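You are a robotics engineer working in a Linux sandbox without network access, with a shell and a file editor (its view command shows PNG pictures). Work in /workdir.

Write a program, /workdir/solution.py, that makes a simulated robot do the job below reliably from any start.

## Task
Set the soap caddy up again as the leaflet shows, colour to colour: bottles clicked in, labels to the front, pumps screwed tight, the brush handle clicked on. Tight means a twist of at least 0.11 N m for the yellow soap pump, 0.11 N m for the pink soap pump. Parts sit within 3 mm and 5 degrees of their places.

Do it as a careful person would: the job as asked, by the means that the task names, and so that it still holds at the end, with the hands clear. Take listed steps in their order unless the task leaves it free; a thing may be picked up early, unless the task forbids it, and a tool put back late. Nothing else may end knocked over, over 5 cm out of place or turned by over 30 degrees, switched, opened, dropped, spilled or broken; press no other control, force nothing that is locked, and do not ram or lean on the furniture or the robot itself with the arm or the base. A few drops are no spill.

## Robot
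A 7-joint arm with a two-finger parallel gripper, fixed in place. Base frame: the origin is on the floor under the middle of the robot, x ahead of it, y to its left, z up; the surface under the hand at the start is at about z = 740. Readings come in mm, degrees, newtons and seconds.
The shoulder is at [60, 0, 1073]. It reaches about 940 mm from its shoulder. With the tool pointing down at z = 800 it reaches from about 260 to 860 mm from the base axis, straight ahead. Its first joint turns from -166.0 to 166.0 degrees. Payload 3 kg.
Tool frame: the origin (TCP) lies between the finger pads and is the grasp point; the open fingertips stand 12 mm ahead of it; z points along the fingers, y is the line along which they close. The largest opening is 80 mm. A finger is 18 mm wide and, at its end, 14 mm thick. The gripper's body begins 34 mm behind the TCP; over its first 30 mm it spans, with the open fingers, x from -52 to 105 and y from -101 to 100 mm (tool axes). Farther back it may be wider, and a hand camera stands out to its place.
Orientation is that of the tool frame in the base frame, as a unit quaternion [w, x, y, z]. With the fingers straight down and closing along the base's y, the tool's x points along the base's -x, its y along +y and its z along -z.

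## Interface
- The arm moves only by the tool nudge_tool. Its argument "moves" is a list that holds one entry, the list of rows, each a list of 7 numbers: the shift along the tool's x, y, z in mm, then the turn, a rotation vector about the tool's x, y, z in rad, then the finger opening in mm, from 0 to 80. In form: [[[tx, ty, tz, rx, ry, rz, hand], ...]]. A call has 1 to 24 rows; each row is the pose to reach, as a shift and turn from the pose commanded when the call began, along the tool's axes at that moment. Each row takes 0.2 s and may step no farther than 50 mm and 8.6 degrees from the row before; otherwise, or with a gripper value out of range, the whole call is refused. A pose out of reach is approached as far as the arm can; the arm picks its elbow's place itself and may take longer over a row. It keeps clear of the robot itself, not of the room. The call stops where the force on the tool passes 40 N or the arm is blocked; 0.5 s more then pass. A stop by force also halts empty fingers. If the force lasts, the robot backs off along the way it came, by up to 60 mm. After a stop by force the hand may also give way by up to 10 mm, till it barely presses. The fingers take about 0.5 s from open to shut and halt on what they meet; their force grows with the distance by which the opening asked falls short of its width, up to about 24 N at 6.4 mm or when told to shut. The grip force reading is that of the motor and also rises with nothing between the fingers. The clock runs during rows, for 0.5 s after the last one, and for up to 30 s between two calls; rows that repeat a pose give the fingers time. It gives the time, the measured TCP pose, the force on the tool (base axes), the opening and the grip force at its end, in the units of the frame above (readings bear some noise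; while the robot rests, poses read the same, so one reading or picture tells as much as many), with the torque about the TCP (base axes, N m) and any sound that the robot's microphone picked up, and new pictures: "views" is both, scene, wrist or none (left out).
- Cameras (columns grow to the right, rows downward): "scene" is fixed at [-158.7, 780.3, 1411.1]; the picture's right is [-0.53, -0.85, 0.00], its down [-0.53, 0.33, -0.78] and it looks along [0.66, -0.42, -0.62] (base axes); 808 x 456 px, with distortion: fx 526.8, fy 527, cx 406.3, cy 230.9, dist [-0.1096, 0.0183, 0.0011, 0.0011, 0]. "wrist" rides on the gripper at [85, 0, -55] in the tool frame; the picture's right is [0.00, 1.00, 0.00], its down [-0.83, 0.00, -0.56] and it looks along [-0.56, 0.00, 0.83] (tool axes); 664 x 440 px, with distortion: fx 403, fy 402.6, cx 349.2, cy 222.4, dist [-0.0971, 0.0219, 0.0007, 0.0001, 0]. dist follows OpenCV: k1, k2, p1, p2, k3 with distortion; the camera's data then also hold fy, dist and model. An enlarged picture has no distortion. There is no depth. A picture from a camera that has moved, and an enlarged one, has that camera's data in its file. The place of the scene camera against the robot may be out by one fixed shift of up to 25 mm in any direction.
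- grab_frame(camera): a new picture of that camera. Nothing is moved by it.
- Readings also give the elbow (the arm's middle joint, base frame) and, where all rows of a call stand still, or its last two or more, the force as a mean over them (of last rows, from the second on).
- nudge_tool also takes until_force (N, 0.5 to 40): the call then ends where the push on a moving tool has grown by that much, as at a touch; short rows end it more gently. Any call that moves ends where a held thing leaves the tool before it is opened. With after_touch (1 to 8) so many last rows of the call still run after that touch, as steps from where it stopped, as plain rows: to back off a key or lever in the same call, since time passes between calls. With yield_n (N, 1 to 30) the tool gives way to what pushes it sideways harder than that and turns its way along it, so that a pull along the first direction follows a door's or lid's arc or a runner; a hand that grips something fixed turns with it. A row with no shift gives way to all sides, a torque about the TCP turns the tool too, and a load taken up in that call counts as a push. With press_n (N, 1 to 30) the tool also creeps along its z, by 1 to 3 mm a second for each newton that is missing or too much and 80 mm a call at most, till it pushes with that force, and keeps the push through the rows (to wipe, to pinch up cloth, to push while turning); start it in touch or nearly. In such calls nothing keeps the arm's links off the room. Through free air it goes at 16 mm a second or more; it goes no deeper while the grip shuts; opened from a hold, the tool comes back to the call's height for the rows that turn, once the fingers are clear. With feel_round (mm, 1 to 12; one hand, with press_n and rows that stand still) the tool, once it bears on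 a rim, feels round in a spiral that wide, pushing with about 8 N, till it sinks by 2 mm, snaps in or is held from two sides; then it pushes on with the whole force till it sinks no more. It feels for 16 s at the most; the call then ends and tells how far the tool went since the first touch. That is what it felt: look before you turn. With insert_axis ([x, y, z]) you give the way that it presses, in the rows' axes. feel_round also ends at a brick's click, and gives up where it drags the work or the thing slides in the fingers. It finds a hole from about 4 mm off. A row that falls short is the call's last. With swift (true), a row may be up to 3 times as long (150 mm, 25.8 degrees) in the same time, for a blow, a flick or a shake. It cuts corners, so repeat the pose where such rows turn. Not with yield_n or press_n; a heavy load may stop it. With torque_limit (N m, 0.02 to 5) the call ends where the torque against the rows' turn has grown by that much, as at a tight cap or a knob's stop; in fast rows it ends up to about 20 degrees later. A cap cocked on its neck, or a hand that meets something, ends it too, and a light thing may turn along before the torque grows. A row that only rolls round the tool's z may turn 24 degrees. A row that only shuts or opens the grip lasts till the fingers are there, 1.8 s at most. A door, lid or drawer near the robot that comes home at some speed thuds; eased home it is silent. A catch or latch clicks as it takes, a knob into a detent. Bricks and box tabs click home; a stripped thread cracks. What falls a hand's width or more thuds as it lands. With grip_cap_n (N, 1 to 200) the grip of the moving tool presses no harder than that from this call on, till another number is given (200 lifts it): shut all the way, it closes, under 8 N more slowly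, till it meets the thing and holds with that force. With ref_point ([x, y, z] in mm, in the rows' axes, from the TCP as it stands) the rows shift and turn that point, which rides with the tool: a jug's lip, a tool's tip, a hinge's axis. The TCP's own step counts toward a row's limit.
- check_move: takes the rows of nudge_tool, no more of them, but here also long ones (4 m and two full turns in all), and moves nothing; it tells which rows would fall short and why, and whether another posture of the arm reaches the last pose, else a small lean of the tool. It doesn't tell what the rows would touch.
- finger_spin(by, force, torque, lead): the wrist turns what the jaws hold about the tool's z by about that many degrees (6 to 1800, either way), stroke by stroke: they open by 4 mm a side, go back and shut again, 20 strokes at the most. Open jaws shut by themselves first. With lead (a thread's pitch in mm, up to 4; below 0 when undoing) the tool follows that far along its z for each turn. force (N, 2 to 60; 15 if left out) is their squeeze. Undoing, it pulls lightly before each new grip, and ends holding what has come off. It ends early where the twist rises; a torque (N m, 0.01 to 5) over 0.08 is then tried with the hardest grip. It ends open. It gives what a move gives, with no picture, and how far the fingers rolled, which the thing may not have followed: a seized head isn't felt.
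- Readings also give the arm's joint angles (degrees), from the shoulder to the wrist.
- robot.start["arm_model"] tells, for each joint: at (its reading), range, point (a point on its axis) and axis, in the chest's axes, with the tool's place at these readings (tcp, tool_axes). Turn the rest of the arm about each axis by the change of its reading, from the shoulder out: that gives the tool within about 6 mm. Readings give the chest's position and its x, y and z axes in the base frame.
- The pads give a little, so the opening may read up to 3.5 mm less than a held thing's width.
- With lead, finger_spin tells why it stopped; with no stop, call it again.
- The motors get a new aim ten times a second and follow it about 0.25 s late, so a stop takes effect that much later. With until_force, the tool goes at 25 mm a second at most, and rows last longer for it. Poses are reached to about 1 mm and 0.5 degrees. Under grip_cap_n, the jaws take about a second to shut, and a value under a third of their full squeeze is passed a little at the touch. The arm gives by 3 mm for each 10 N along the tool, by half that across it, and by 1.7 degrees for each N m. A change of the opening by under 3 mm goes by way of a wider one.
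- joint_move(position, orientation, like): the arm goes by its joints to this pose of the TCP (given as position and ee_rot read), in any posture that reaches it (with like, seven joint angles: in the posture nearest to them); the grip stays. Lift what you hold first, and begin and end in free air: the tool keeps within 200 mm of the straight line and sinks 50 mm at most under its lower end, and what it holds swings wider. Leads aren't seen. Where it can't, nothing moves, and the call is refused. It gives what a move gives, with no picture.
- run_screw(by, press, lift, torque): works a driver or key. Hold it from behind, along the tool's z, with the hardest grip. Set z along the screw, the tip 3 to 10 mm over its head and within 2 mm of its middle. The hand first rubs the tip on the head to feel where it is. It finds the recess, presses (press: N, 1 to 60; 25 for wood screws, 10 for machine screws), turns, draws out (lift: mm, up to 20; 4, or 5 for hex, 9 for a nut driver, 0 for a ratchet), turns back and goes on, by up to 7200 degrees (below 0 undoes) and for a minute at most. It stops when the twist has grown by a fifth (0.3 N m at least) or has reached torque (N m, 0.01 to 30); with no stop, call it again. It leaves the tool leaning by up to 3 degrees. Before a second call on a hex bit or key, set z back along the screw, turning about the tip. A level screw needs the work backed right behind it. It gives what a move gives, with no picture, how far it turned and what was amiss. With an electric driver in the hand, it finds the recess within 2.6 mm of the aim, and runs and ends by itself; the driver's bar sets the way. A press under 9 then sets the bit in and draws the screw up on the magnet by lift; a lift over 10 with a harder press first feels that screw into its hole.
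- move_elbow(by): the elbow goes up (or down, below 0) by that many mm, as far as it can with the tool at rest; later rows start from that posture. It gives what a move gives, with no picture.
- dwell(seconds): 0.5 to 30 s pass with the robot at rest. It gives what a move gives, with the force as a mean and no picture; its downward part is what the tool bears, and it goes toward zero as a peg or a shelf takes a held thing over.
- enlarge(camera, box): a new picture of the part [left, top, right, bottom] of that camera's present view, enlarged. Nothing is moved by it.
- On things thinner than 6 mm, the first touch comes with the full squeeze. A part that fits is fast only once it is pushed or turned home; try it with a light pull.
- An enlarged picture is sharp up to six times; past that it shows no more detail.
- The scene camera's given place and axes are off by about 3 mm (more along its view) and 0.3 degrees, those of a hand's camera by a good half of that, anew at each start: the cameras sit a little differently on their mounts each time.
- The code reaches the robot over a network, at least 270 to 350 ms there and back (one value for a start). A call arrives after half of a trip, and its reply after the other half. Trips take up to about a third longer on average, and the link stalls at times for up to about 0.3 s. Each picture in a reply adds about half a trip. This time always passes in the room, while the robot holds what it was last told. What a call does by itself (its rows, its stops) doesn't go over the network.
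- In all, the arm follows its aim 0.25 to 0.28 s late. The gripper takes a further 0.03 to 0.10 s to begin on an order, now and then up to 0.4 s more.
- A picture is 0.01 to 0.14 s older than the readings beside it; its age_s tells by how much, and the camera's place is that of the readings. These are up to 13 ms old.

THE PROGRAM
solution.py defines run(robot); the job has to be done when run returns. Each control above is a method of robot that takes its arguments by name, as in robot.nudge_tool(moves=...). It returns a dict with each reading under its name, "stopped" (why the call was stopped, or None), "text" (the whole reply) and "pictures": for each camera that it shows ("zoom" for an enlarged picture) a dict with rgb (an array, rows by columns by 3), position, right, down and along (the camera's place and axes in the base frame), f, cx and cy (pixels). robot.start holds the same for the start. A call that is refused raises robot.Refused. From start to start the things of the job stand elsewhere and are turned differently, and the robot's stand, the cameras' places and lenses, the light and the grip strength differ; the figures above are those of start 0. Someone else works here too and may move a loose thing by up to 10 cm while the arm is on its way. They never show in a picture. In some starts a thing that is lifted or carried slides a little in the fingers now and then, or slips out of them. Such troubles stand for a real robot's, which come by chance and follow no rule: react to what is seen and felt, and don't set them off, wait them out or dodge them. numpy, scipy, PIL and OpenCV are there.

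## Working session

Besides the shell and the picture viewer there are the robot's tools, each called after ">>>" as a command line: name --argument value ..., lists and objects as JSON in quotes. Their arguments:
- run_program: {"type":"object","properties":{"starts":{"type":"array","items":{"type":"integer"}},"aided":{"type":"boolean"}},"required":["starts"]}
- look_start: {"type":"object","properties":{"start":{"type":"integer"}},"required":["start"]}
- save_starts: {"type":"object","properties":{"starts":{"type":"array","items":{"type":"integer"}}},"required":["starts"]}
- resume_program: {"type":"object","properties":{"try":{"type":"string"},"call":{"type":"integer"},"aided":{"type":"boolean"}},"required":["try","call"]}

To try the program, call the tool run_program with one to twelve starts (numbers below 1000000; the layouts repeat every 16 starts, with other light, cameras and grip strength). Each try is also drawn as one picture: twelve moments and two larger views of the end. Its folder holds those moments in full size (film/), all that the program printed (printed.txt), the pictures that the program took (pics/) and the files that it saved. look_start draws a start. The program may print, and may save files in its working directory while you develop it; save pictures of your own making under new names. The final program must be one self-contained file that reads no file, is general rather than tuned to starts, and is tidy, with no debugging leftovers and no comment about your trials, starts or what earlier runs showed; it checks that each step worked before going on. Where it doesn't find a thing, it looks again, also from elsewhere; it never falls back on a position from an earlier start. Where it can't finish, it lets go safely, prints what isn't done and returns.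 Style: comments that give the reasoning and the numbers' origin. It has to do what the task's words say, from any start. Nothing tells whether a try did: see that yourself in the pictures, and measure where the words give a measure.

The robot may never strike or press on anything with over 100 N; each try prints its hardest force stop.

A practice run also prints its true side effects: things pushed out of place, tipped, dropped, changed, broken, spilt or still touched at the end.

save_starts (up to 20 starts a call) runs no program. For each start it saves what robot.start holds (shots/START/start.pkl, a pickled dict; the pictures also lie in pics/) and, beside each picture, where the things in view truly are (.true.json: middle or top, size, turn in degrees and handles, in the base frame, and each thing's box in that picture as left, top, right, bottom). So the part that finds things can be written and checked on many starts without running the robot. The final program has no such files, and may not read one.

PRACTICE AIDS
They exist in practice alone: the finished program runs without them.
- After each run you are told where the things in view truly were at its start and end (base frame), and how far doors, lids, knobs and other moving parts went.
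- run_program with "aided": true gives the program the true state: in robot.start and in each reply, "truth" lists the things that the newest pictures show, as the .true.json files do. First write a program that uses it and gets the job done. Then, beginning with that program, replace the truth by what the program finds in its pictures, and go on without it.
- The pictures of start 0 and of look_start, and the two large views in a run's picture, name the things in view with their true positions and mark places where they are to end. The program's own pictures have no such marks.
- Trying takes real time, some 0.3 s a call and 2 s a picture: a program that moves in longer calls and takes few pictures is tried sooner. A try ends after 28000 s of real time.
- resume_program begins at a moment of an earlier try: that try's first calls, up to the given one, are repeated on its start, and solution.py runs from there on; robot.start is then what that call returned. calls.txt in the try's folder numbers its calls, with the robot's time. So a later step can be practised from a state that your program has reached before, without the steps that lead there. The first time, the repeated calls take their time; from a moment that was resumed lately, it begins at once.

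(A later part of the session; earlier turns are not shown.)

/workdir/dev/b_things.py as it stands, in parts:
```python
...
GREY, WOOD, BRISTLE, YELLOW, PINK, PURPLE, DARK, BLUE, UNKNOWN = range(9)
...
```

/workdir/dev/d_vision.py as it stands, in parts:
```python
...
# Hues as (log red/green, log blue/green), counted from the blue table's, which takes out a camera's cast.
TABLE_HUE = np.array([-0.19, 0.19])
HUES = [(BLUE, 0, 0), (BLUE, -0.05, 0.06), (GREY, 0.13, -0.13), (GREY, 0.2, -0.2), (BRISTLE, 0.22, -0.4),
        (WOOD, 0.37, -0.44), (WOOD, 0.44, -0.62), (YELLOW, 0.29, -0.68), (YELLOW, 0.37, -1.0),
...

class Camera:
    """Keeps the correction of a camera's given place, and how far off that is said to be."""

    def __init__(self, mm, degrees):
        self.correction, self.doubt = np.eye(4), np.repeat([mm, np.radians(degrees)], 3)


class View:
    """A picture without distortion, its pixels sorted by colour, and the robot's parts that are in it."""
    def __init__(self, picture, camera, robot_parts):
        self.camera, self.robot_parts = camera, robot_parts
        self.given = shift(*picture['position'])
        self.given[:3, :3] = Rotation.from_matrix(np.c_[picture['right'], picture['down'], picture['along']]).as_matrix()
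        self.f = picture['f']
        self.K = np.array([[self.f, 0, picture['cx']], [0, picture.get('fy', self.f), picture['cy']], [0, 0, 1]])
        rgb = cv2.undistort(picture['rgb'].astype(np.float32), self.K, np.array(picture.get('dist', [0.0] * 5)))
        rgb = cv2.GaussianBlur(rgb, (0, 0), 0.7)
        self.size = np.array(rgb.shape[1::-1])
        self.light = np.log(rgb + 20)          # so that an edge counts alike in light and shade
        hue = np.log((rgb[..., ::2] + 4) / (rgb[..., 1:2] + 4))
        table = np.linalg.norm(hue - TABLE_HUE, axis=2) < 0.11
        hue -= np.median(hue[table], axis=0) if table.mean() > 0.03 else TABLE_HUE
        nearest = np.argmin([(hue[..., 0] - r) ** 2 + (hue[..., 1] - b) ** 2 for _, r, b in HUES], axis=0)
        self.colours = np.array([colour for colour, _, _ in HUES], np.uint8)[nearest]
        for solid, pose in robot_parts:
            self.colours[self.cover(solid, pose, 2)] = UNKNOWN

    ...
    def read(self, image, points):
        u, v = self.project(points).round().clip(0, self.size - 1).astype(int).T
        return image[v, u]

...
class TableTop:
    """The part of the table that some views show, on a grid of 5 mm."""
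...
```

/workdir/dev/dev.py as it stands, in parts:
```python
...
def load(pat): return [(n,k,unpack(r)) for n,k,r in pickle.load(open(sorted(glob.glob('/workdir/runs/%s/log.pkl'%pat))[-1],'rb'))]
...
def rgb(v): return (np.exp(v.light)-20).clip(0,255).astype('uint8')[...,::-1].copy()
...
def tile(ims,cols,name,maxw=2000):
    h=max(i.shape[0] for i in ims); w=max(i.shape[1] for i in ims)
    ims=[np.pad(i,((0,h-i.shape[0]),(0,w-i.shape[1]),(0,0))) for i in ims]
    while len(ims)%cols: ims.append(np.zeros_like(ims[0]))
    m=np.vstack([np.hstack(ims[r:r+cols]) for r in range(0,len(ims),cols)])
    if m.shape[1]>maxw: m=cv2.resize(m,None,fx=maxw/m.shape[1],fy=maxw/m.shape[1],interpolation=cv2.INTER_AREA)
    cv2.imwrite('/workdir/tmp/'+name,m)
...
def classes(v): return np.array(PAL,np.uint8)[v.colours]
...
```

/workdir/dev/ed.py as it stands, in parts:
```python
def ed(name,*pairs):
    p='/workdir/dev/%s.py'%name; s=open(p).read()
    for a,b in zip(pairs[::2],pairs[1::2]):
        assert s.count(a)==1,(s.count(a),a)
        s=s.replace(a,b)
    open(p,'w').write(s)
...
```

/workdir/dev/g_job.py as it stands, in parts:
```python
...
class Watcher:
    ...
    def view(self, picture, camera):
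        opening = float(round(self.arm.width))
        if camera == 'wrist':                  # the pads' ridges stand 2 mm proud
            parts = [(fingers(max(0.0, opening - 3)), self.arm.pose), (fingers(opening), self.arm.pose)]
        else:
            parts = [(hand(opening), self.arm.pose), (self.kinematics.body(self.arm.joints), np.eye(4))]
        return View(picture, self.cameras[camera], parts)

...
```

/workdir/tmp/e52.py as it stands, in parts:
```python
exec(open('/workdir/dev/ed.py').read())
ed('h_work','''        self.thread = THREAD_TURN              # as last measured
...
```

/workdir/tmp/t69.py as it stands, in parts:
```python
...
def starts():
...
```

```bash
cd /workdir; cat dev/g_job.py
```

```text
# ---------------------------------------------------------------------------
# Looking, and keeping track of where everything is
# ---------------------------------------------------------------------------

def leeway(mm, degrees, freedom):
    return np.repeat([mm, np.radians(degrees)], 3) * freedom


class Watcher:
    """Moves the hand through free air, takes pictures and keeps the things' poses up to date."""

    def __init__(self, robot):
        self.robot, self.arm, self.things = robot, Arm(robot), Things()
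        self.kinematics = self.arm.kinematics
        self.cameras = {'wrist': Camera(2, 0.2), 'scene': Camera(20, 0.3)}
        self.held = self.in_hand = self.sought = self.grasp = self.table = None
        self.calibrated = False
        self.first_view = self.view(robot.start['pictures']['scene'], 'scene')

    def room(self, *but):
        return Room(self.things.others(self.held, *but), self.kinematics, self.first_view.given[:3, 3])

    def view(self, picture, camera):
        opening = float(round(self.arm.width))
        if camera == 'wrist':                  # the pads' ridges stand 2 mm proud
            parts = [(fingers(max(0.0, opening - 3)), self.arm.pose), (fingers(opening), self.arm.pose)]
        else:
            parts = [(hand(opening), self.arm.pose), (self.kinematics.body(self.arm.joints), np.eye(4))]
        return View(picture, self.cameras[camera], parts)

    def look(self, camera='wrist'):
        """A picture of its own, since one that comes with a move may be from before the arm stood still."""
        reply = self.robot.grab_frame(camera=camera)
        self.arm.listen(reply)
        if self.held:
            self.held.pose = self.arm.pose @ self.in_hand
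        return self.view(reply['pictures'][camera], camera)

    def travel(self, goal, floor=ABOVE_ALL):
        """Goes to a pose by a clear way. The empty hand crosses above everything, since things may have been
        moved; a held thing is carried no higher than it has to be, as long as all things' places are known."""
        arm = self.arm
        solids = [(hand(float(round(arm.width))), np.eye(4))]
        if self.held:
            solids.append((self.held.shape, self.in_hand))
            floor = TABLE + 15 if self.things.others() == self.things.all else floor
        arm.lift_elbow()
        if abs(arm.joints[2]) > 70 and not self.held:
            self.repose(goal)
        for last in (bool(self.held), True):
            for legs, path in itertools.islice(self.room().routes(arm.pose, arm.joints, goal, solids, floor), 6):
                if arm.can_follow(path):
                    for pose, turning in legs:
                        if max(abs(turning), *gap(arm.aim, pose)) > 2:
                            arm.reach(pose, turning=turning, step=35 if self.held else 48)
                    return
            if last:
                raise Trouble('there is no clear way for the ' + (self.held.name if self.held else 'hand'))
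            self.repose(goal)

    def repose(self, goal):
        """Where no straight way leads, or the shoulder is wound up, the arm goes by its joints to a plain posture
        on the goal's side, high enough for the 50 mm that such a move may sink."""
        arm, shoulder = self.arm, self.kinematics.shoulder
        high = ABOVE_ALL + 170
        plain = tool_pose(shoulder * [1, 1, 0] + 560 * unit((goal[:3, 3] - shoulder) * [1, 1, 0]) + high * Z,
                          yaw_and_tilt(goal)[0])
        arm.move(above_all(arm.pose), step=25)
        for remedy in (arm.unwind, lambda: arm.move(shift(*(plain - arm.pose)[:3, 3] / 2) @ arm.pose)):
            arm.move(raised(arm.pose, max(0, high - arm.pose[2, 3])))
            if lowest(hand(OPEN), arm.pose) < ABOVE_ALL + 50:
                remedy()
        arm.by_joints(plain, self.kinematics.solve([plain])[0][0])

    def survey(self, again=False):
        """Pictures from 540 mm of all of the table that is in reach; other ones the second time."""
        top = self.table or TableTop([self.first_view])
        offsets = top.points[top.inside > 0] - self.kinematics.shoulder
        offsets = offsets[np.hypot(*offsets.T[:2]) < 800]
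        centre = heading(offsets.mean(0))
        # A picture reaches some 35 degrees round to each side.
        span = np.clip(np.percentile(wrap(heading(offsets.T) - centre), [3, 97]) + [18, -18], [-45, 20], [-20, 45])
        views = []
        for k, azimuth in enumerate(centre + np.linspace(*span, 5)):
            radius, elevation = ((560, 76), (780, 64))[(k + again) % 2]
            target = self.kinematics.shoulder * [1, 1, 0] + apply(turn(Z, azimuth), [radius, 0, TABLE])
            self.travel(eye_pose(target, azimuth, elevation, 540), floor=1060)
            views.append(self.look())
        return views

    def refine(self, thing, views, freedom=None, mm=6.0):
        """Fits a thing by its edges. One that stands on the table or in the caddy is level; one that hangs in
        the stand or on another part may lean a little. How high and aslant a fallen one lies only shows from
        two sides."""
        if freedom is None:
            sides = [view.pose[:3, 3] - thing.middle for view in views]
            if thing.upright:
                freedom = STANDING if np.abs(LEVELS - thing.pose[2, 3]).min() < 0.01 else RESTING
            else:
                freedom = TUMBLED if max(angle(side, sides[-1]) for side in sides) > 25 else RESTING
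        fit({thing: leeway(mm, 2 * mm, freedom)}, views, self.things.others(thing),
            reaches=(4, 2.5, 1.5, 1, 0.6, 0.4)[0 if mm > 3 else 2:])

    def borne_out(self, thing, views, enough=0.5):
        """A figure from 0 to 1; a true pose gets over 0.75, a false one seldom over 0.55."""
        colour, edge, shown = support(thing, views, self.things.others(thing))
        return colour * edge * min(1.0, shown / enough)

    def search(self, thing, views):
        """Tries the likely poses, then upright ones anywhere, then any at all. Tells whether it was found."""
        evidence = Evidence(thing, views, self.things.others(thing), None if thing.printed else self.table)
        size, things = max(10.0, thing.shape.radius / 5), self.things
        astray = thing is things.rack and thing.lifted and not thing.seated

        def rounds():
            yield thing.likely + self.usual_places(thing), None
            close = [view for view in views if astray and np.linalg.norm(view.pose[:3, 3] - things.caddy.middle) < 400]
            if len(close) > 1:
                wires = WireEvidence(thing, close, things.others(thing), things.caddy)
                yield from (([wires.best()], TUMBLED) for _ in range(3))
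            for height, freedom in ((thing.height, STANDING), (None, TUMBLED), (None, TUMBLED)):
                poses = evidence.guesses(2500 if height else 9000, height)
                if len(poses) and (height or thing.holds):
                    yield [evidence.climb(poses, freedom, size, 40 if height else 120)[0]], freedom

        best, best_pose = 0.55, None
        for poses, freedom in rounds():
            for thing.pose in poses:
                for _ in range(2):
                    thing.pose = which_way(thing, views, self.things.others(thing))[0]
                    self.refine(thing, views, freedom)
                    if thing.printed:
                        self.slide(thing, views)
                quality = self.borne_out(thing, views)
                # The caddy's rims and shadows bear out a rack that isn't there by up to 0.78.
                if thing is things.rack and not thing.seated and things.caddy.covers(thing.middle):
                    quality = (quality - 0.23) * astray
                if thing in things.parts and things.leaflet.covers(thing.middle, margin=-10 if thing.lifted else 10):
                    quality = 0                # only its picture
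                if quality > best:
                    best, best_pose = quality, thing.pose
            if best > 0.72:
                break
        thing.pose, thing.views = best_pose, [view for view in views if view.camera is self.cameras['wrist']]
        if best_pose is not None:
            self.set_level(thing)
        return best_pose is not None

    def slide(self, thing, views):
        """The leaflet's long edges don't tell where it is along them, and the wall behind is as grey as it is."""
        poses, qualities = [thing.pose @ shift(x) for x in np.arange(-90, 91, 2.5)], []
        for thing.pose in poses:
            qualities.append(self.borne_out(thing, views))
        thing.pose = poses[np.argmax(qualities)]

    def usual_places(self, thing):
        """Besides the stand, a part may be in its place already; a pump also loosely."""
        things = self.things
        if thing not in things.parts or things.caddy.pose is None:
            return things.hangs(thing)
        rises = (0, COLLAR_LOOSE - COLLAR_TIGHT) if thing.spouted else (0,)
        return things.hangs(thing) + [raised(things.place_of(thing), by) for by in rises] + things.askew(thing)

    def set_level(self, thing):
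        """A thing found within the fit's error of standing on the table or in the caddy does stand there. The
        sponge looks the same upside down: it is taken to have turned as little as can be."""
        if thing is self.things.sponge:
            top = thing.likely[0][:3, 2] if thing.likely else Z
            if thing.pose[:3, 2] @ top < 0 if abs(thing.pose[2, 2]) < 0.5 else thing.pose[2, 2] < 0:
                thing.pose = thing.pose @ about(thing.shape.middle * Z, turn(Y, 180))
        floor = min(LEVELS, key=lambda z: abs(thing.pose[2, 3] - z))
        if thing.tilt < 5 and abs(thing.pose[2, 3] - floor) < 3 and thing.height == TABLE:
            level = turn(Z, heading(thing.pose[:3, 0]))
            thing.pose = shift(*(thing.middle - apply(level, thing.shape.middle))[:2], floor) @ level

    def look_at(self, thing, earlier=(), distance=250, above=0):
        """A close picture from above everything: from a side that shows the thing well and is unlike
        those of the earlier views."""
        room, middle, options = self.room(), thing.middle + above * Z, []
        others, points = self.things.others(thing), apply(thing.pose, thing.shape.skin[::20])
        sides = [unit(view.pose[:3, 3] - middle) for view in earlier]
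        for azimuth, elevation in itertools.product(range(0, 360, 30), (56, 42, 72)):
            pose = eye_pose(middle, azimuth, elevation, distance)
            lacking = max(0, ABOVE_ALL - lowest(hand(OPEN), pose)) / np.sin(np.radians(elevation))
            pose = eye_pose(middle, azimuth, elevation, distance + lacking)
            eye = (pose @ HAND_CAMERA)[:3, 3]
            hidden = np.zeros(len(points), bool)
            for other in others:
                hidden |= other.shape.hides(*(apply(inverse(other.pose), p) for p in (points, eye)))
            new = min([angle(eye - middle, side) for side in sides] + [60])
            mm, degrees = gap(self.arm.pose, pose)
            options.append((3 * hidden.mean() - new / 20 + abs(elevation - 54) / 40 + degrees / 400, pose))
        reach, postures = room.reach([pose for _, pose in options], back=0)
        for k in np.argsort([cost for cost, _ in options] + reach)[:12]:
            pose = options[k][1]
            if reach[k] < np.inf and room.clearance(hand(OPEN), [pose]) > 15 and room.arm_clear([postures[k]]):
                self.travel(pose)
                return self.look()
        raise Trouble('there is no place from which to look at the ' + thing.name)

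    def tell_way(self, thing):
        """Turns a thing's pose to where its label, spout or dark side is, if its views show that. A spout is
        too thin to be told from afar."""
        pose, lead = which_way(thing, thing.views, self.things.others(thing))
        note('way', thing.name, lead)
        close = any(np.linalg.norm(view.pose[:3, 3] - thing.middle) < 400 for view in thing.views)
        sure = close and lead > 0.35 if thing.spouted else lead > 0.25
        if sure or not thing.way_known:
            thing.pose, thing.way_known = pose, sure
        return thing.way_known

    def find(self, thing):
        """Looks for a thing from where the hand is, then over the whole table, then again from elsewhere.
        What seems to be it is looked at closely from two sides."""
        for attempt in range(3):
            views = [self.look('scene')] + (self.survey(again=attempt == 2) if attempt else [self.look()])
            if not self.search(thing, views) and not self.suspect(thing, views):
                if attempt == 2 or not thing.lifted or thing not in self.things.parts:
                    continue
                thing.pose = self.things.place_of(thing)       # on the caddy it is hardest to make out from afar
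            close = [self.look_at(thing)]
            close.append(self.look_at(thing, close))
            thing.forget()
            if self.search(thing, close):
                return
        raise Trouble('the %s is not to be found' % thing.name)

    def suspect(self, thing, views):
        """Takes the best match by colour alone as a place worth a closer look."""
        evidence = Evidence(thing, views, self.things.others(thing), self.table)
        poses = evidence.guesses(6000)
        if len(poses):
            pose, score = evidence.climb(poses, TUMBLED)
            thing.pose = pose if score > 0.25 else None
        return thing.pose is not None

    def study(self, thing):
        """Makes sure of a thing's pose, and tells whether it could also be seen which way it faces."""
        if thing.pose is None:
            self.find(thing)
        for _ in range(3):
            if thing.way_known or self.tell_way(thing):
                return True
            self.confirm(thing, self.look_at(thing, thing.views))
        return self.tell_way(thing)

    def confirm(self, thing, view, mm=6.0):
        """Betters a thing's pose by a new close view, and tells whether that shows enough of it to do so.
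        It is trouble if the thing isn't there any more."""
        before = thing.pose
        if support(thing, [view], self.things.others(thing))[2] < 0.3:
            return False
        self.refine(thing, [view], mm=mm)
        if not thing.way_known:
            thing.pose = which_way(thing, thing.views + [view], self.things.others(thing))[0]
        if self.borne_out(thing, [view], enough=0.3) < 0.42:
            thing.pose = before
            thing.forget()
            raise Trouble('the %s is not where it was' % thing.name)
        sight = unit(thing.middle - view.pose[:3, 3])
        moved = np.linalg.norm(np.cross(sight, thing.middle - apply(before, thing.shape.middle))) > 2.7
        thing.views = [view] if moved else thing.views + [view]
        self.refine(thing, thing.views[-3:], mm=2)
        return True

    def review(self, views):
        """Forgets whatever the views plainly show not to be in its place; that is trouble. From very near, a
        millimetre of error looks as bad as that; from afar, only the bare table tells."""
        def missing(thing, view):
            others, distance = self.things.others(thing), np.linalg.norm(view.pose[:3, 3] - thing.middle)
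            if distance < 150 or distance > 450 and not vacated(thing, view, others):
                return False
            colour, edge, shown = support(thing, [view], others)
            return edge < 0.6 if distance > 450 else shown > 0.5 and (colour < 0.45 or edge < 0.35)

        gone = [thing for thing in self.things.others(self.held) if any(missing(thing, view) for view in views)]
        for thing in gone:
            thing.forget()
        if gone:
            raise Trouble('moved: ' + ', '.join(thing.name for thing in gone))

    def look_round(self):
        """Finds everything, then corrects both cameras' places by the things' edges."""
        things = self.things
        views = self.survey()
        self.table = TableTop(views)
        for thing in things.all:
            thing.forget()
        for thing in things.all:
            self.search(thing, views)
        if things.leaflet.pose is None:
            self.search(things.leaflet, views + [self.look('scene')])
        if things.caddy.pose is None:
            views += self.survey(again=True)
            if not self.search(things.caddy, views):
                raise Trouble('the caddy is not to be found')
        # Seen from all sides, the caddy only stays in one place if the hand's camera is where it is taken to be.
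        close = []
        for _ in range(4):
            close.append(self.look_at(things.caddy, close, distance=330))
        standing = [thing for thing in things.others(things.leaflet) if thing.pose[2, 3] == TABLE]
        fit({thing: leeway(5, 5, STANDING) for thing in standing}, views + close, things.others(*standing),
            [self.cameras['wrist']], reaches=(3, 2, 1.5, 1, 0.6, 0.4))
        for thing in things.others():
            if self.borne_out(thing, close) > 0.6:
                thing.views += close
            if thing not in standing:
                self.refine(thing, thing.views)
        self.place_scene_camera(self.look('scene'))
        self.calibrated = True

    def place_scene_camera(self, view):
        """It may be out by 25 mm: first the shift that suits the colours best, then the edges."""
        known, camera = self.things.others(), view.camera
        shifts = twisted(np.c_[list(itertools.product(range(-28, 29, 4), repeat=3)), np.zeros((15 ** 3, 3))])
        shifts = shifts[np.linalg.norm(shifts[:, :3, 3], axis=1) < 31]
        colours = view.unexplained([], None)
        best = shifts[sum(thing.marks.score(shifts @ thing.pose, view, colours) for thing in known).argmax()]
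        camera.correction = shift(*(-best[:3, 3] @ view.given[:3, :3]))
        fit({thing: np.zeros(6) for thing in known if not thing.printed}, [view], [self.things.leaflet][:
            self.things.leaflet in known], [camera], reaches=(4, 3, 2, 1.5))
        if self.things.leaflet in known:
            self.refine(self.things.leaflet, self.things.leaflet.views + [view])
```

```bash
cd /workdir; sed -n 260,400p dev/d_vision.py; cat dev/e_thing.py
```

```text
        return scores

    def best(self, count=10000):
        """The best of poses anywhere over the caddy: half of them about upright, half on any side."""
        places = self.random.uniform([-165, -60, 35, 0, 0, 0], [165, 60, 65, 0, 0, np.pi], (count, 6))
        poses = self.caddy.pose @ twisted(places) @ twisted(self.random.normal(size=(count, 6)) * np.repeat([0, 0.25], 3))
        poses[::2] = poses[::2] @ CUBE_TURNS[self.random.integers(24, size=count // 2)]
        return self.climb(poses @ shift(*-self.thing.shape.middle), TUMBLED, 8, 150)[0]


class Edges:
    """The edges that a thing should show in a view, and how far off the picture's nearest edges are."""
    STEPS = np.linspace(-2, 2, 25)

    def __init__(self, thing, view, others, reach):
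        shape, eye = thing.shape, view.pose[:3, 3]
        seen, rim = shape.outline(apply(inverse(thing.pose), eye))
        points = apply(thing.pose, shape.edge[seen])
        across = np.cross(unit(points - eye), shape.edge_along[seen] @ thing.pose[:3, :3].T)
        length = shape.edge_length[seen] * np.linalg.norm(across, axis=1)
        keep = length > 0.3
        keep[keep] = view.shows((points + 1.5 * unit(eye - points))[keep], others)
        self.points, self.across, self.length, self.rim = points[keep], unit(across[keep]), length[keep], rim[keep]
        self.pixel = np.linalg.norm(self.points - eye, axis=1) / view.f
        self.reach = np.maximum(reach, 0.8 * self.pixel)
        self.off = self.strength = np.zeros(len(self.points))
        if not keep.any():
            return
        offsets = self.reach[:, None] * self.STEPS
        pixels = view.project(self.points[:, None] + offsets[..., None] * self.across[:, None]).astype(np.float32)
        profile = cv2.remap(view.light, pixels, None, cv2.INTER_CUBIC, borderMode=cv2.BORDER_REPLICATE)
        spacing = offsets[:, 1] - offsets[:, 0]
        change = np.gradient(profile, axis=1) * (self.pixel / spacing)[:, None, None]
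        # Gleams and shadows only change the brightness, so a change of hue is the better sign of an outline.
        slope = np.linalg.norm(change - 0.8 * change.mean(2, keepdims=True), axis=2)
        before, here, after = slope[:, :-2], slope[:, 1:-1], slope[:, 2:]
        merit = ((here >= before) & (here > after)) * np.sqrt(here) * np.exp(-self.STEPS[1:-1] ** 2 / 2)
        at = np.arange(len(merit)), merit.argmax(1)
        vertex = (after - before)[at] / np.maximum(2 * (2 * here - before - after)[at], 1e-9)
        self.off = offsets[:, 1:-1][at] + vertex.clip(-0.5, 0.5) * spacing
        # Grain and the table's mottling make steps of up to 3 % a pixel.
        self.strength = (merit[at] > 0) * ((np.linalg.norm(change[:, 1:-1][at], axis=1) - 0.03) / 0.12).clip(0, 1)

    def motion(self, frame):
        """How the edges move across themselves for a shift and turn in some frame."""
        return np.c_[self.across @ frame[:3, :3], np.cross(self.points - frame[:3, 3], self.across) @ frame[:3, :3]]


def fit(doubts, views, others, cameras=(), reaches=(2.5, 1.8, 1.2, 0.8, 0.5, 0.4), frame=None):
    """Moves things, and corrects cameras, till the edges match. doubts gives each thing's leeway as shifts
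    and turns, along the base's axes at its middle or else in the frame given."""
    things = list(doubts)
    leeway = np.maximum(np.concatenate([doubts[t] for t in things] + [c.doubt for c in cameras]), 1e-6)
    moved = np.concatenate([np.zeros(6 * len(things))] + [twist_of(c.correction) for c in cameras])
    for reach in reaches:
        frames = [shift(*t.middle) if frame is None else frame for t in things]
        rows, found = [], []
        for (i, thing), view in itertools.product(enumerate(things), views):
            edges = Edges(thing, view, [t for t in [*things, *others] if t is not thing], reach)
            row = np.zeros((len(edges.off), len(leeway)))
            row[:, 6 * i:6 * i + 6] = edges.motion(frames[i])
            if view.camera in cameras:
                k = 6 * (len(things) + cameras.index(view.camera))
                row[:, k:k + 6] = -edges.motion(view.pose)
            # An edge is good to 0.4 pixels and a model to 0.2 mm; errors repeat along 10 mm of an edge.
            weight = edges.strength * edges.length / 10 / ((0.4 * edges.pixel) ** 2 + 0.2 ** 2)
            rows.append(row * leeway)
            found.append(np.c_[edges.off, weight, edges.reach])
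        J, (off, weight, scale) = np.vstack(rows), np.vstack(found).T
        x = np.zeros(len(leeway))
        for tolerance in (2, 1, 0.7, 0.5, 0.5):
            W = weight / (1 + ((off - J @ x) / (tolerance * scale)) ** 2) ** 2
            x = np.linalg.solve(J.T @ (J * W[:, None]) + np.eye(len(x)), J.T @ (W * off) - moved / leeway)
        moved += x * leeway
        steps = twisted((x * leeway).reshape(-1, 6))
        for thing, F, step in zip(things, frames, steps):
            thing.pose = F @ step @ inverse(F) @ thing.pose
        for camera, step in zip(cameras, steps[len(things):]):
            camera.correction = camera.correction @ step


def support(thing, views, others):
    """How well views bear out a thing's pose: the share of its skin that has the right colour, the share of
    its outline that has an edge, and how much of it they show (1 for one full view)."""
    shape, shown, agreed, lengths = thing.shape, 0.0, np.zeros(4), np.zeros(2)
    pick = slice(None, None, max(1, len(shape.skin) // 400))
    skin, normals, colours = shape.skin[pick], shape.skin_normal[pick], shape.skin_colour[pick]
    for view in views:
        eye, off_skin = apply(inverse(thing.pose), view.pose[:3, 3]), skin + 0.8 * normals
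        area = np.maximum((normals * unit(eye - skin)).sum(1), 0) * ~shape.hides(off_skin, eye)
        found = view.colours_at(apply(thing.pose, off_skin), others)
        seen = (area > 0) & (found != UNKNOWN)
        says, main = AGREEMENT[colours[seen], found[seen]], colours[seen] == thing.colour
        shown += area[seen].sum() / max(area.sum(), 1e-6)
        agreed += area[seen] @ np.c_[says >= 0, np.ones(len(says)), main & (says > 0), main]
        edges = Edges(thing, view, others, 0.8)
        matched = (edges.strength > 0.1) & (np.abs(edges.off) < np.maximum(0.8, edges.pixel))
        lengths += (edges.length * edges.rim) @ np.c_[matched, np.ones(len(matched))]
    # Kindred colours pass, as long as half of the main colour shows as itself.
    colour = agreed[0] / max(agreed[1], 1e-6) * min(1.0, 2 * (agreed[2] + 0.5) / (agreed[3] + 1))
    return colour, lengths[0] / max(lengths[1], 1e-6), shown


def vacated(thing, view, others):
    """Whether the bare table shows where a thing should be."""
    found = view.colours_at(apply(thing.pose, thing.shape.skin[::5]), others)
    return (found == BLUE).sum() > max(0.6 * (found != UNKNOWN).sum(), 0.3 * len(found))


def which_way(thing, views, others):
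    """Of the poses that give the same outline, the one that has the telling part (label, spout, dark side or
    colour marks) in the right place, and its lead over the next. A full view of that part counts 1, and one
    of a place where it is not -1; so a label is also found on the one side that no view shows."""
    shape, poses = thing.shape, thing.pose @ thing.lookalikes
    if len(poses) == 1:
        return thing.pose, np.inf
    telling = (shape.skin_colour != thing.colour) & (np.hypot(*shape.skin.T[:2]) > 13)
    normals, colours = shape.skin_normal[telling], shape.skin_colour[telling]
    points, scores = shape.skin[telling] + 0.5 * normals, np.zeros(len(poses))
    for view in views:
        places = np.vstack([apply(pose, points) for pose in poses])
        found = view.colours_at(places, others)
        if thing.spouted:                      # before something grey, a steel spout neither shows nor fails to
            found[view.broad_grey(places, 10)] = UNKNOWN
        found = found.reshape(len(poses), -1)
        for k, pose in enumerate(poses):
            eye = apply(inverse(pose), view.pose[:3, 3])
            area = np.maximum((normals * unit(eye - points)).sum(1), 0) * ~shape.hides(points, eye)
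            scores[k] += area @ np.select([found[k] == colours, found[k] == UNKNOWN], [1, 0], -1)
    scores /= np.maximum(normals @ DIRECTIONS.T, 0).sum(0).max()
    best = poses[scores.argmax()]
    return best, scores.max() - max(s for s, pose in zip(scores, poses) if gap(best, pose)[1] > 50)


# ---------------------------------------------------------------------------
# What is known of each thing, and the ways to hold it
# ---------------------------------------------------------------------------

# pose: the tool in the thing's frame; width: what the fingers should find; cost: 0 for the best way
Grasp = collections.namedtuple('Grasp', 'pose width cost')
ROUND = range(0, 360, 15)
LEANS = [0] + [side * lean for lean in (10, 20, 32, 45, 58, 70, 80, 90, 102, 115, 128) for side in (1, -1)]


def turns(count):
    return np.array([turn(Z, k * 360 / count) for k in range(count)])


def grasps(point, width, yaws, cost=0.0, leans=LEANS, backs=(0, 6), plumb=0.0):
    """The hand leans only about the line along which it closes, so that the pads lie flat; plumb is the lean
    at which it points straight down. It may stay a few mm back, to keep the fingertips off what lies below."""
    return [Grasp(shift(*point) @ turn(Z, yaw) @ turn(Y, plumb + lean) @ DOWN @ shift(z=-back), width,
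                  cost + abs(lean) / 15 + (back / 4 if min(backs) == 0 else 0))
            for yaw in yaws for lean in leans for back in backs]


class Thing:
    """colour is the one to search for; lookalikes are the turns that leave the outline much the same;
    same are those that change nothing; height is the level at which the origin stands at the start;
    depth is how much higher than in its place it stands if it meets the place's rim; waists are the
    (height, width, cost) of the places at which a round thing can be taken when it lies."""

    def __init__(self, name, pieces, colour, holds=(), lookalikes=1, same=1, height=TABLE, depth=12.0, spacing=3.0,
                 printed=False, waists=()):
        self.name, self.shape, self.colour, self.printed = name, Shape(pieces, spacing), colour, printed
        self.marks, self.holds, self.height, self.depth = Marks(self.shape), holds, height, depth
        self.lookalikes, self.same, self.waists = turns(lookalikes), turns(same), waists
        self.spouted = lookalikes > 4
        self.lever = 0.7 * self.shape.radius
        self.pose = None                       # None while it isn't known
        self.likely = []                       # poses to try first when looking for it
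        self.views = []                        # those taken since it last moved
        self.way_known = False                 # whether its lookalikes are told apart
        self.lifted = False                    # whether the hand has had it, so that it may be anywhere
        self.seated = False                    # set in by the hand, which felt it go home
        self.fast = False                      # clicked in, or screwed tight
        self.set_aside = 0                     # how many times
        self.home = None                       # where the hand first took it from
        self.spoilt = []                       # grasps with which something has gone wrong

    @property
    def middle(self):
        return apply(self.pose, self.shape.middle)

    @property
    def tilt(self):
        return angle(self.pose[:3, 2], Z)

    @property
    def upright(self):
        return self.tilt < 8

    def ways_to_hold(self):
        """Across a waist the hand closes along a level line, or nearly, where it has room beside the thing."""
        up = heading(self.pose[2, :3])
        return self.holds + [
            grasp for (z, width, cost), side, roll in itertools.product(self.waists, (1, -1), (0, 12, -12, 24, -24))
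            for grasp in grasps((0, 0, z), width, [up + 90 - 90 * side + roll], cost + abs(roll) / 12,
                                range(-60, 61, 15), (0, 4, 8), side * self.tilt) if self.tilt > 30]

    def covers(self, point, margin=0):
        """Whether a point is over its foot."""
        return self.pose is not None and \
            (np.abs(apply(inverse(self.pose), point)[:2]) < self.shape.corners.max(0)[:2] + margin).all()

    def off(self, goal):
        """How far it is from a pose: its middle in mm, and in degrees."""
        turned = angle(self.pose[:3, 2], goal[:3, 2]) if len(self.same) > 4 else \
            min(gap(self.pose @ S, goal)[1] for S in self.same)
        return np.linalg.norm(self.middle - apply(goal, self.shape.middle)), turned

    def near(self, goal, mm, degrees):
        return self.pose is not None and (np.array(self.off(goal)) < (mm, degrees)).all()

    def forget(self):
        if self.pose is not None:
            self.likely = [self.pose] + self.likely[:2]
        self.pose, self.views, self.way_known = None, [], False


class Things:
    def __init__(self):
        across, along = (0, 180), (90, 270)
        self.leaflet = Thing('leaflet', leaflet_pieces(), GREY, spacing=8, printed=True)
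        self.caddy = Thing('caddy', caddy_pieces(), GREY, lookalikes=2)
        self.stand = Thing('drying stand', stand_pieces(), WOOD, same=2, holds=[
            grasp for x in (0, -14, 14, -28, 28) for grasp in grasps((x, 0, 77), 50, across, abs(x) / 7)])
        # The rack is held across its two top bars, or at need by the legs of one hoop or across its plate.
        self.rack = Thing('rack', rack_pieces(), GREY, same=2, depth=8, spacing=2, holds=(
            [grasp for x in (0, -12, 12, -23, 23) for grasp in grasps((x, 0, 41), 44, across, abs(x) / 12)]
            + grasps((0, -17, 26), 64, along, 5) + grasps((0, 17, 26), 64, along, 5)
            + grasps((0, 0, 2), 44, across, 5, plumb=180)))
        # Fingertips 43 mm over the sponge's foot stay above the rack's bars.
        self.sponge = Thing('sponge', sponge_pieces(), PURPLE, lookalikes=2, holds=(
            grasps((0, 0, 55), 27, across, backs=(0, 2)) + grasps((0, 0, 44), 27, across, 2)
            + grasps((0, 0, 42), 74, along, 3) + grasps((-22, 0, 44), 27, across, 4)
            + grasps((22, 0, 44), 27, across, 4)))
        # The cup's rim comes 20 mm up the brush head, and the pads take the wood above it.
        self.head = Thing('brush head', head_pieces(), WOOD, same=24, waists=[(25, 42, 2)], holds=(
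            grasps((0, 0, 33), 42, ROUND, backs=(0, 3)) + grasps((0, 0, 25), 42, ROUND, 2)))
        self.handle = Thing('brush handle', handle_pieces(), WOOD, same=24, height=TABLE + 8, holds=(
            grasps((0, 0, 97), 25, ROUND, backs=(0,)) + grasps((0, 0, 85), 25, ROUND, 2, backs=(0, 6))),
            waists=((106, 25, 2), (97, 25, 1), (80, 24, 0), (60, 23, 0), (40, 22, 1), (20, 21, 2), (8, 19, 3)))
        self.bottles, self.pumps = {}, {}
        for colour, word in ((YELLOW, 'yellow'), (PINK, 'pink')):
            self.bottles[colour] = Thing(word + ' bottle', bottle_pieces(colour), colour, lookalikes=4, holds=(
                grasps((0, 0, 83), 54, across + along) + grasps((0, 0, 72), 54, across + along, 1, backs=(0, 8, 14))
                + [grasp for z, side in itertools.product((47, 22), (90, -90))
                   for grasp in grasps((0, 0, z), 54, across + along, 6, range(-45, 46, 15), (4, 14), side)]))
            # At 17 mm up the collar the pump's head stays 3 mm clear of the hand's body. A pump that lies with
            # its spout up can only be taken by its head.
            self.pumps[colour] = Thing(word + ' pump', pump_pieces(colour), colour, lookalikes=90, spacing=2,
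                                       height=TABLE + SHELF, depth=5, holds=(
                grasps((0, 0, 17), 34, ROUND, backs=(0,)) + grasps((0, 0, 11), 34, ROUND, 1, backs=(0, 5))
                + grasps((0, 0, 41), 23, ROUND, 5, backs=(0, 4, 8))),
                waists=((9, 34, 0), (41, 23, 3), (-20, 6, 4), (-42, 6, 5), (-62, 6, 6)))
        # Large and plainly coloured things come first: what they account for can't mislead the later ones.
        self.all = [self.leaflet, self.caddy, *self.bottles.values(), self.sponge, self.stand, *self.pumps.values(),
                    self.handle, self.head, self.rack]
        self.parts = [thing for thing in self.all if thing not in (self.leaflet, self.caddy, self.stand)]

    def others(self, *but):
        return [thing for thing in self.all if thing.pose is not None and thing not in but]

    def loose(self, *but):
        """The parts that haven't been set in."""
        return [thing for thing in self.others(*but) if thing in self.parts and not thing.seated]

    def riders(self, base):
        """What stands or hangs in a thing."""
        return [thing for thing in self.others(base) if base.upright and base.covers(thing.middle)
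                and thing.pose[2, 3] > base.pose[2, 3] + 2]

    def hangs(self, thing):
        """A pump or the handle may hang in any of the stand's holes."""
        if self.stand.pose is None or thing.height == TABLE:
            return []
        return [self.stand.pose @ shift(x, 0, thing.height - TABLE) for x in STAND_HOLES]

    def place_of(self, part):
        """Where the leaflet shows a part."""
        places = {self.rack: (TRAY, 0, 0), self.sponge: (TRAY, 0, RACK_PLATE), self.head: (CUP, 0, 0),
                  self.handle: (CUP, 0, STUD_SEAT)}
        for colour, x in SOCKET.items():
            places[self.bottles[colour]], places[self.pumps[colour]] = (x, 0, 0), (x, 0, COLLAR_TIGHT)
        return self.caddy.pose @ shift(z=FLOOR) @ shift(*places[part])

    def askew(self, part):
        """The rack may come to stand with one edge on the tray's rim, or with both."""
        if part is not self.rack:
            return []
        place, half = self.place_of(part), part.shape.corners.max(0)
        return [place @ shift(*(4 * way + high * Z)) @ turn(np.cross(way, Z), np.degrees(slope / abs(half @ way)))
                for way in (X, -X, Y, -Y) for high, slope in ((part.depth / 2, part.depth / 2), (part.depth, 0))]

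    def in_place(self, part):
        """Within the task's 3 mm and 5 degrees. A catch or a thread leaves a part less play than that; so what
        pictures show beyond it, up to half as much again, is their error."""
        return self.caddy.pose is not None and part.near(self.place_of(part), *((4.5, 7.5) if part.fast else (3, 5)))
```

```bash
cd /workdir; export OMP_NUM_THREADS=1 OPENBLAS_NUM_THREADS=1; cat > tmp/t70.py <<'E'
sys_argv0=None
exec(open('/workdir/tmp/t69.py').read().split("if sys.argv")[0])
R={int(r[0]):r for r in np.load('/workdir/tmp/casts.npy')}
def hues(rgb): return np.log((rgb[..., ::2] + 4) / (rgb[..., 1:2] + 4))
def table_hue(picture):
    hue=hues(cv2.GaussianBlur(picture['rgb'].astype(np.float32),(0,0),2))[::2,::2].reshape(-1,2)
    cands=np.arange(-0.45,0.01,0.01)[:,None]*[1,-1]
    shares=np.array([(np.abs(hue-c).max(1)<0.05).mean() for c in cands])
    return hue,cands,shares
out=[]
for s,st in starts():
    if s not in R: continue
    for c,k in (('scene',1),('wrist',5)):
        hue,cands,shares=table_hue(st['pictures'][c])
        i=np.argmax(shares>0.05); h=cands[i]
        for _ in range(3): h=np.median(hue[np.linalg.norm(hue-h,axis=1)<0.07],axis=0)
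        out.append((s,k,*h,*(h-R[s][k:k+2]),(np.linalg.norm(hue-h,axis=1)<0.05).mean(),h.sum()/2))
out=np.array(out); 
for k in (1,5):
    o=out[out[:,1]==k]; _print(np.percentile(o[:,2:],[0,2,10,50,90,98,100],axis=0).round(3))
    _print(o[np.abs(o[:,4:6]).max(1)>0.02].round(3))
E
python tmp/t70.py
```

```text
[[-0.3   0.1  -0.37 -0.04  0.1  -0.04]
 [-0.28  0.11 -0.36 -0.03  0.15 -0.03]
 [-0.23  0.14 -0.34 -0.03  0.18 -0.02]
 [-0.19  0.18 -0.   -0.01  0.22  0.  ]
 [-0.13  0.24  0.01  0.39  0.27  0.01]
 [-0.12  0.27  0.02  0.41  0.3   0.03]
 [-0.09  0.3   0.03  0.41  0.31  0.03]]
[[   2.      1.     -0.23    0.21    0.01   -0.03    0.2    -0.01]
 [   3.      1.     -0.28    0.23   -0.34    0.39    0.19   -0.02]
 [   6.      1.     -0.23    0.19   -0.3     0.31    0.13   -0.02]
 [   7.      1.     -0.18    0.15    0.01   -0.03    0.25   -0.01]
 [   9.      1.     -0.2     0.18   -0.35    0.39    0.27   -0.01]
 [  10.      1.     -0.18    0.18    0.01   -0.03    0.2     0.  ]
 [  11.      1.     -0.18    0.16    0.01   -0.02    0.19   -0.01]
 [  14.      1.     -0.19    0.2     0.02   -0.03    0.18    0.01]
 [  15.      1.     -0.17    0.18   -0.32    0.35    0.25    0.01]
 [1001.      1.     -0.17    0.17   -0.33    0.37    0.19    0.  ]
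 [1002.      1.     -0.21    0.21   -0.11    0.1     0.25   -0.  ]
 [1006.      1.     -0.21    0.24   -0.36    0.41    0.21    0.01]
 [1010.      1.     -0.18    0.17   -0.     -0.03    0.2    -0.  ]
 [1011.      1.     -0.17    0.2     0.02   -0.04    0.16    0.01]
 [1016.      1.     -0.16    0.15    0.01   -0.02    0.23   -0.01]
 [1017.      1.     -0.12    0.12   -0.34    0.39    0.27   -0.  ]
 [1018.      1.     -0.18    0.19    0.02   -0.03    0.21    0.  ]
 [1019.      1.     -0.2     0.2    -0.17    0.17    0.24   -0.  ]
 [1020.      1.     -0.2     0.2    -0.32    0.35    0.29    0.01]
 [1021.      1.     -0.25    0.22    0.03   -0.03    0.23   -0.02]
 [1022.      1.     -0.2     0.2    -0.33    0.39    0.26    0.  ]
 [1024.      1.     -0.18    0.17   -0.33    0.38    0.27   -0.  ]
 [1026.      1.     -0.25    0.25    0.01   -0.03    0.19    0.  ]
 [1027.      1.     -0.23    0.24    0.03   -0.03    0.23    0.  ]
 [1030.      1.     -0.13    0.14    0.01   -0.03    0.25    0.01]
 [1031.      1.     -0.23    0.24   -0.34    0.39    0.25    0.01]
 [1032.      1.     -0.18    0.18    0.01   -0.03    0.22    0.  ]
 [1033.      1.     -0.23    0.23    0.02   -0.02    0.25    0.  ]
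 [1034.      1.     -0.24    0.2     0.01   -0.03    0.2    -0.02]
 [1035.      1.     -0.17    0.17   -0.     -0.03    0.19    0.  ]
 [1038.      1.     -0.14    0.1     0.02   -0.02    0.23   -0.02]
 [1041.      1.     -0.15    0.2    -0.33    0.38    0.22    0.03]
 [1042.      1.     -0.19    0.16   -0.17    0.17    0.17   -0.02]
 [1044.      1.     -0.2     0.17   -0.34    0.4     0.21   -0.01]
 [1047.      1.     -0.17    0.14    0.01   -0.03    0.21   -0.02]
 [1049.      1.     -0.2     0.16    0.02   -0.02    0.23   -0.02]
 [1052.      1.     -0.22    0.22   -0.32    0.35    0.24    0.  ]
 [1054.      1.     -0.21    0.25   -0.33    0.37    0.17    0.02]
 [1055.      1.     -0.3     0.28   -0.35    0.4     0.23   -0.01]
 [1056.      1.     -0.19    0.17   -0.27    0.28    0.26   -0.01]
 [1060.      1.     -0.16    0.17   -0.33    0.37    0.24    0.  ]
 [1062.      1.     -0.18    0.17    0.01   -0.03    0.21   -0.01]
 [1063.      1.     -0.22    0.16    0.01   -0.02    0.21   -0.03]
 [1064.      1.     -0.21    0.24   -0.36    0.41    0.27    0.01]
 [1065.      1.     -0.16    0.16   -0.35    0.39    0.19   -0.  ]
 [1068.      1.     -0.2     0.18   -0.29    0.32    0.17   -0.01]
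 [1069.      1.     -0.16    0.17    0.02   -0.02    0.23    0.01]
 [1071.      1.     -0.13    0.15   -0.35    0.4     0.24    0.01]
 [1072.      1.     -0.21    0.19    0.01   -0.03    0.23   -0.01]
 [1075.      1.     -0.22    0.24    0.01   -0.03    0.25    0.01]
 [1077.      1.     -0.15    0.16   -0.04    0.02    0.2     0.01]
 [1078.      1.     -0.24    0.26   -0.33    0.36    0.27    0.01]
 [ 103.      1.     -0.22    0.24   -0.34    0.39    0.18    0.01]
 [  97.      1.     -0.19    0.19   -0.36    0.41    0.18   -0.  ]
 [  98.      1.     -0.24    0.19    0.02   -0.03    0.17   -0.02]
 [  34.      1.     -0.18    0.15   -0.03    0.01    0.25   -0.01]
 [  40.      1.     -0.14    0.11    0.01   -0.03    0.25   -0.02]
 [  49.      1.     -0.21    0.17    0.01   -0.03    0.23   -0.02]
 [  55.      1.     -0.15    0.17   -0.37    0.4     0.23    0.01]
 [  59.      1.     -0.2     0.14   -0.3     0.32    0.18   -0.03]
 [  60.      1.     -0.22    0.21   -0.34    0.4     0.3    -0.  ]
 [  64.      1.     -0.25    0.3    -0.34    0.39    0.29    0.02]
 [  66.      1.     -0.14    0.17    0.01   -0.03    0.22    0.01]
 [  69.      1.     -0.12    0.13   -0.     -0.02    0.2     0.01]
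 [  76.      1.     -0.22    0.21   -0.36    0.41    0.16   -0.  ]
 [  71.      1.     -0.2     0.21    0.     -0.03    0.24    0.01]
 [  73.      1.     -0.13    0.12   -0.3     0.35    0.25   -0.01]
 [  78.      1.     -0.18    0.16   -0.03    0.02    0.19   -0.01]
 [  80.      1.     -0.18    0.16   -0.31    0.34    0.21   -0.01]
 [  81.      1.     -0.19    0.24    0.02   -0.02    0.23    0.03]
 [  82.      1.     -0.21    0.23   -0.02    0.01    0.18    0.01]
 [  91.      1.     -0.17    0.2    -0.23    0.23    0.19    0.01]]
[[-0.27  0.08 -0.34 -0.03  0.22 -0.03]
 [-0.25  0.12 -0.34 -0.02  0.26 -0.02]
 [-0.23  0.14 -0.32 -0.01  0.33 -0.01]
 [-0.18  0.19  0.   -0.01  0.43  0.01]
 [-0.14  0.24  0.01  0.36  0.54  0.02]
 [-0.09  0.26  0.01  0.38  0.58  0.03]
 [-0.01  0.28  0.02  0.38  0.64  0.04]]
[[   2.      5.     -0.21    0.2    -0.32    0.36    0.33   -0.01]
 [   6.      5.     -0.24    0.22   -0.32    0.35    0.33   -0.01]
 [   9.      5.     -0.17    0.19   -0.33    0.38    0.22    0.01]
 [1001.      5.     -0.2     0.19   -0.33    0.36    0.39   -0.01]
 [1002.      5.     -0.23    0.21   -0.32    0.34    0.26   -0.01]
 [1006.      5.     -0.17    0.21   -0.34    0.38    0.32    0.02]
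 [1008.      5.     -0.23    0.24   -0.34    0.37    0.35    0.01]
 [1011.      5.     -0.17    0.21    0.01   -0.02    0.44    0.02]
 [1017.      5.     -0.15    0.14   -0.33    0.37    0.26   -0.01]
 [1020.      5.     -0.14    0.2    -0.32    0.36    0.32    0.03]
 [1024.      5.     -0.16    0.16   -0.32    0.36    0.31   -0.  ]
 [1031.      5.     -0.25    0.23   -0.33    0.37    0.32   -0.01]
 [1047.      5.     -0.01    0.08   -0.31    0.35    0.33    0.03]
 [1055.      5.     -0.16    0.2    -0.33    0.36    0.38    0.02]
 [1056.      5.     -0.22    0.19   -0.34    0.38    0.22   -0.02]
 [1068.      5.     -0.08    0.13   -0.31    0.35    0.33    0.02]
 [1078.      5.     -0.2     0.25   -0.32    0.36    0.28    0.03]
 [ 100.      5.     -0.17    0.17    0.01   -0.03    0.4     0.  ]
 [  40.      5.     -0.16    0.13    0.01   -0.02    0.52   -0.01]
 [  60.      5.     -0.18    0.19   -0.33    0.36    0.31    0.  ]
 [  64.      5.     -0.19    0.27   -0.34    0.38    0.33    0.04]
 [  76.      5.     -0.12    0.15   -0.33    0.38    0.28    0.01]]
```

```bash
cd /workdir; export OMP_NUM_THREADS=1 OPENBLAS_NUM_THREADS=1; cat > tmp/e.py <<'E'
exec(open('/workdir/dev/ed.py').read())
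ed('d_vision','''TABLE_HUE = np.array([-0.19, 0.19])
''','')
ed('d_vision','''class Camera:
    """Keeps the correction of a camera's given place, and how far off that is said to be."""

    def __init__(self, mm, degrees):
        self.correction, self.doubt = np.eye(4), np.repeat([mm, np.radians(degrees)], 3)
''','''def hues(rgb):
    return np.log((rgb[..., ::2] + 4) / (rgb[..., 1:2] + 4))


class Camera:
    """Keeps the correction of a camera's given place, how far off that is said to be, and the table's hue."""

    def __init__(self, picture, mm, degrees):
        self.correction, self.doubt = np.eye(4), np.repeat([mm, np.radians(degrees)], 3)
        # A cast shifts all hues between cool and warm, but the table stays the bluest of what fills a
        # twentieth of the picture.
        hue = hues(cv2.GaussianBlur(picture['rgb'].astype(np.float32), (0, 0), 2))[::2, ::2].reshape(-1, 2)
        line = np.arange(-0.45, 0.1, 0.01)[:, None] * [1, -1]
        shares = np.array([(np.abs(hue - point).max(1) < 0.05).mean() for point in line])
        self.table_hue = line[np.argmax(shares >= min(0.05, shares.max()))]
        for _ in range(3):
            self.table_hue = np.median(hue[np.linalg.norm(hue - self.table_hue, axis=1) < 0.08], axis=0)
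''')
ed('d_vision','''        hue = np.log((rgb[..., ::2] + 4) / (rgb[..., 1:2] + 4))
        table = np.linalg.norm(hue - TABLE_HUE, axis=2) < 0.11
        hue -= np.median(hue[table], axis=0) if table.mean() > 0.03 else TABLE_HUE
''','''        hue = hues(rgb) - camera.table_hue
        table = np.linalg.norm(hue, axis=2) < 0.09             # its gloss makes it a little paler from some sides
        if table.mean() > 0.03:
            hue -= np.median(hue[table], axis=0)
''')
ed('g_job','''        self.cameras = {'wrist': Camera(2, 0.2), 'scene': Camera(20, 0.3)}
''','''        pictures = robot.start['pictures']
        self.cameras = {'wrist': Camera(pictures['wrist'], 2, 0.2), 'scene': Camera(pictures['scene'], 20, 0.3)}
''',"self.first_view = self.view(robot.start['pictures']['scene'], 'scene')","self.first_view = self.view(pictures['scene'], 'scene')")
E
python tmp/e.py; cat dev/ed.py; cat > tmp/t70.py <<'E'
exec(open('/workdir/tmp/t69.py').read().split("if sys.argv")[0])
rows=[]; keep={}
for s,st in starts():
    if 'position' not in st or not st.get('pictures'): continue
    for k,c in enumerate(('scene','wrist')):
        cam=Camera(st['pictures'][c],1,1); v=View(st['pictures'][c],cam,[])
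        area=TableTop([v]).inside.sum()*25/1e6
        rows.append((s,k,*cam.table_hue,area,(v.colours==BLUE).mean())); keep[s,k]=np.hstack([cv2.resize(x,(400,240),interpolation=cv2.INTER_AREA) for x in (rgb(v),classes(v))])
R=np.array(rows); ims=[]
for k in (0,1):
    o=R[R[:,1]==k]; _print(np.percentile(o[:,2:],[0,2,10,50,90,98,100],axis=0).round(2)); t=o[:,2]-o[:,3]; i=np.argsort(t)
    for j in [*i[:2],*i[-3:]]: _print(o[j]); ims.append(keep[int(o[j,0]),k])
tile([ims[i//2+5*(i%2)] for i in range(10)],2,'a.png')
E
python tmp/t70.py
```

```text
def ed(name,*pairs):
    p='/workdir/dev/%s.py'%name; s=open(p).read()
    for a,b in zip(pairs[::2],pairs[1::2]):
        assert s.count(a)==1,(s.count(a),a)
        s=s.replace(a,b)
    open(p,'w').write(s)
def swap(name,start,end,new):
    p='/workdir/dev/%s.py'%name; s=open(p).read(); assert s.count(start)==1,(s.count(start),start); a=s.index(start); b=s.index(end,a+1) if end else len(s)
    open(p,'w').write(s[:a]+new+s[b:])
[[-0.3   0.11  0.54  0.12]
 [-0.28  0.11  0.68  0.17]
 [-0.23  0.14  0.75  0.21]
 [-0.19  0.18  0.83  0.26]
 [-0.13  0.24  0.88  0.31]
 [-0.12  0.27  0.9   0.33]
 [-0.09  0.3   0.94  0.34]]
[1059.      0.     -0.28    0.3     0.82    0.32]
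[1055.      0.     -0.3     0.28    0.79    0.26]
[1058.      0.     -0.1     0.14    0.75    0.28]
[1017.      0.     -0.12    0.12    0.79    0.3 ]
[86.    0.   -0.09  0.11  0.81  0.26]
[[-0.27  0.08  0.17  0.25]
 [-0.25  0.12  0.18  0.29]
 [-0.23  0.14  0.22  0.37]
 [-0.18  0.19  0.32  0.49]
 [-0.14  0.24  0.43  0.6 ]
 [-0.08  0.26  0.48  0.64]
 [-0.01  0.28  0.51  0.67]]
[82.    1.   -0.27  0.28  0.33  0.51]
[1053.      1.     -0.27    0.24    0.33    0.67]
[1060.      1.     -0.09    0.1     0.27    0.4 ]
[1016.      1.     -0.04    0.11    0.45    0.57]
[1047.      1.     -0.01    0.08    0.25    0.37]
```

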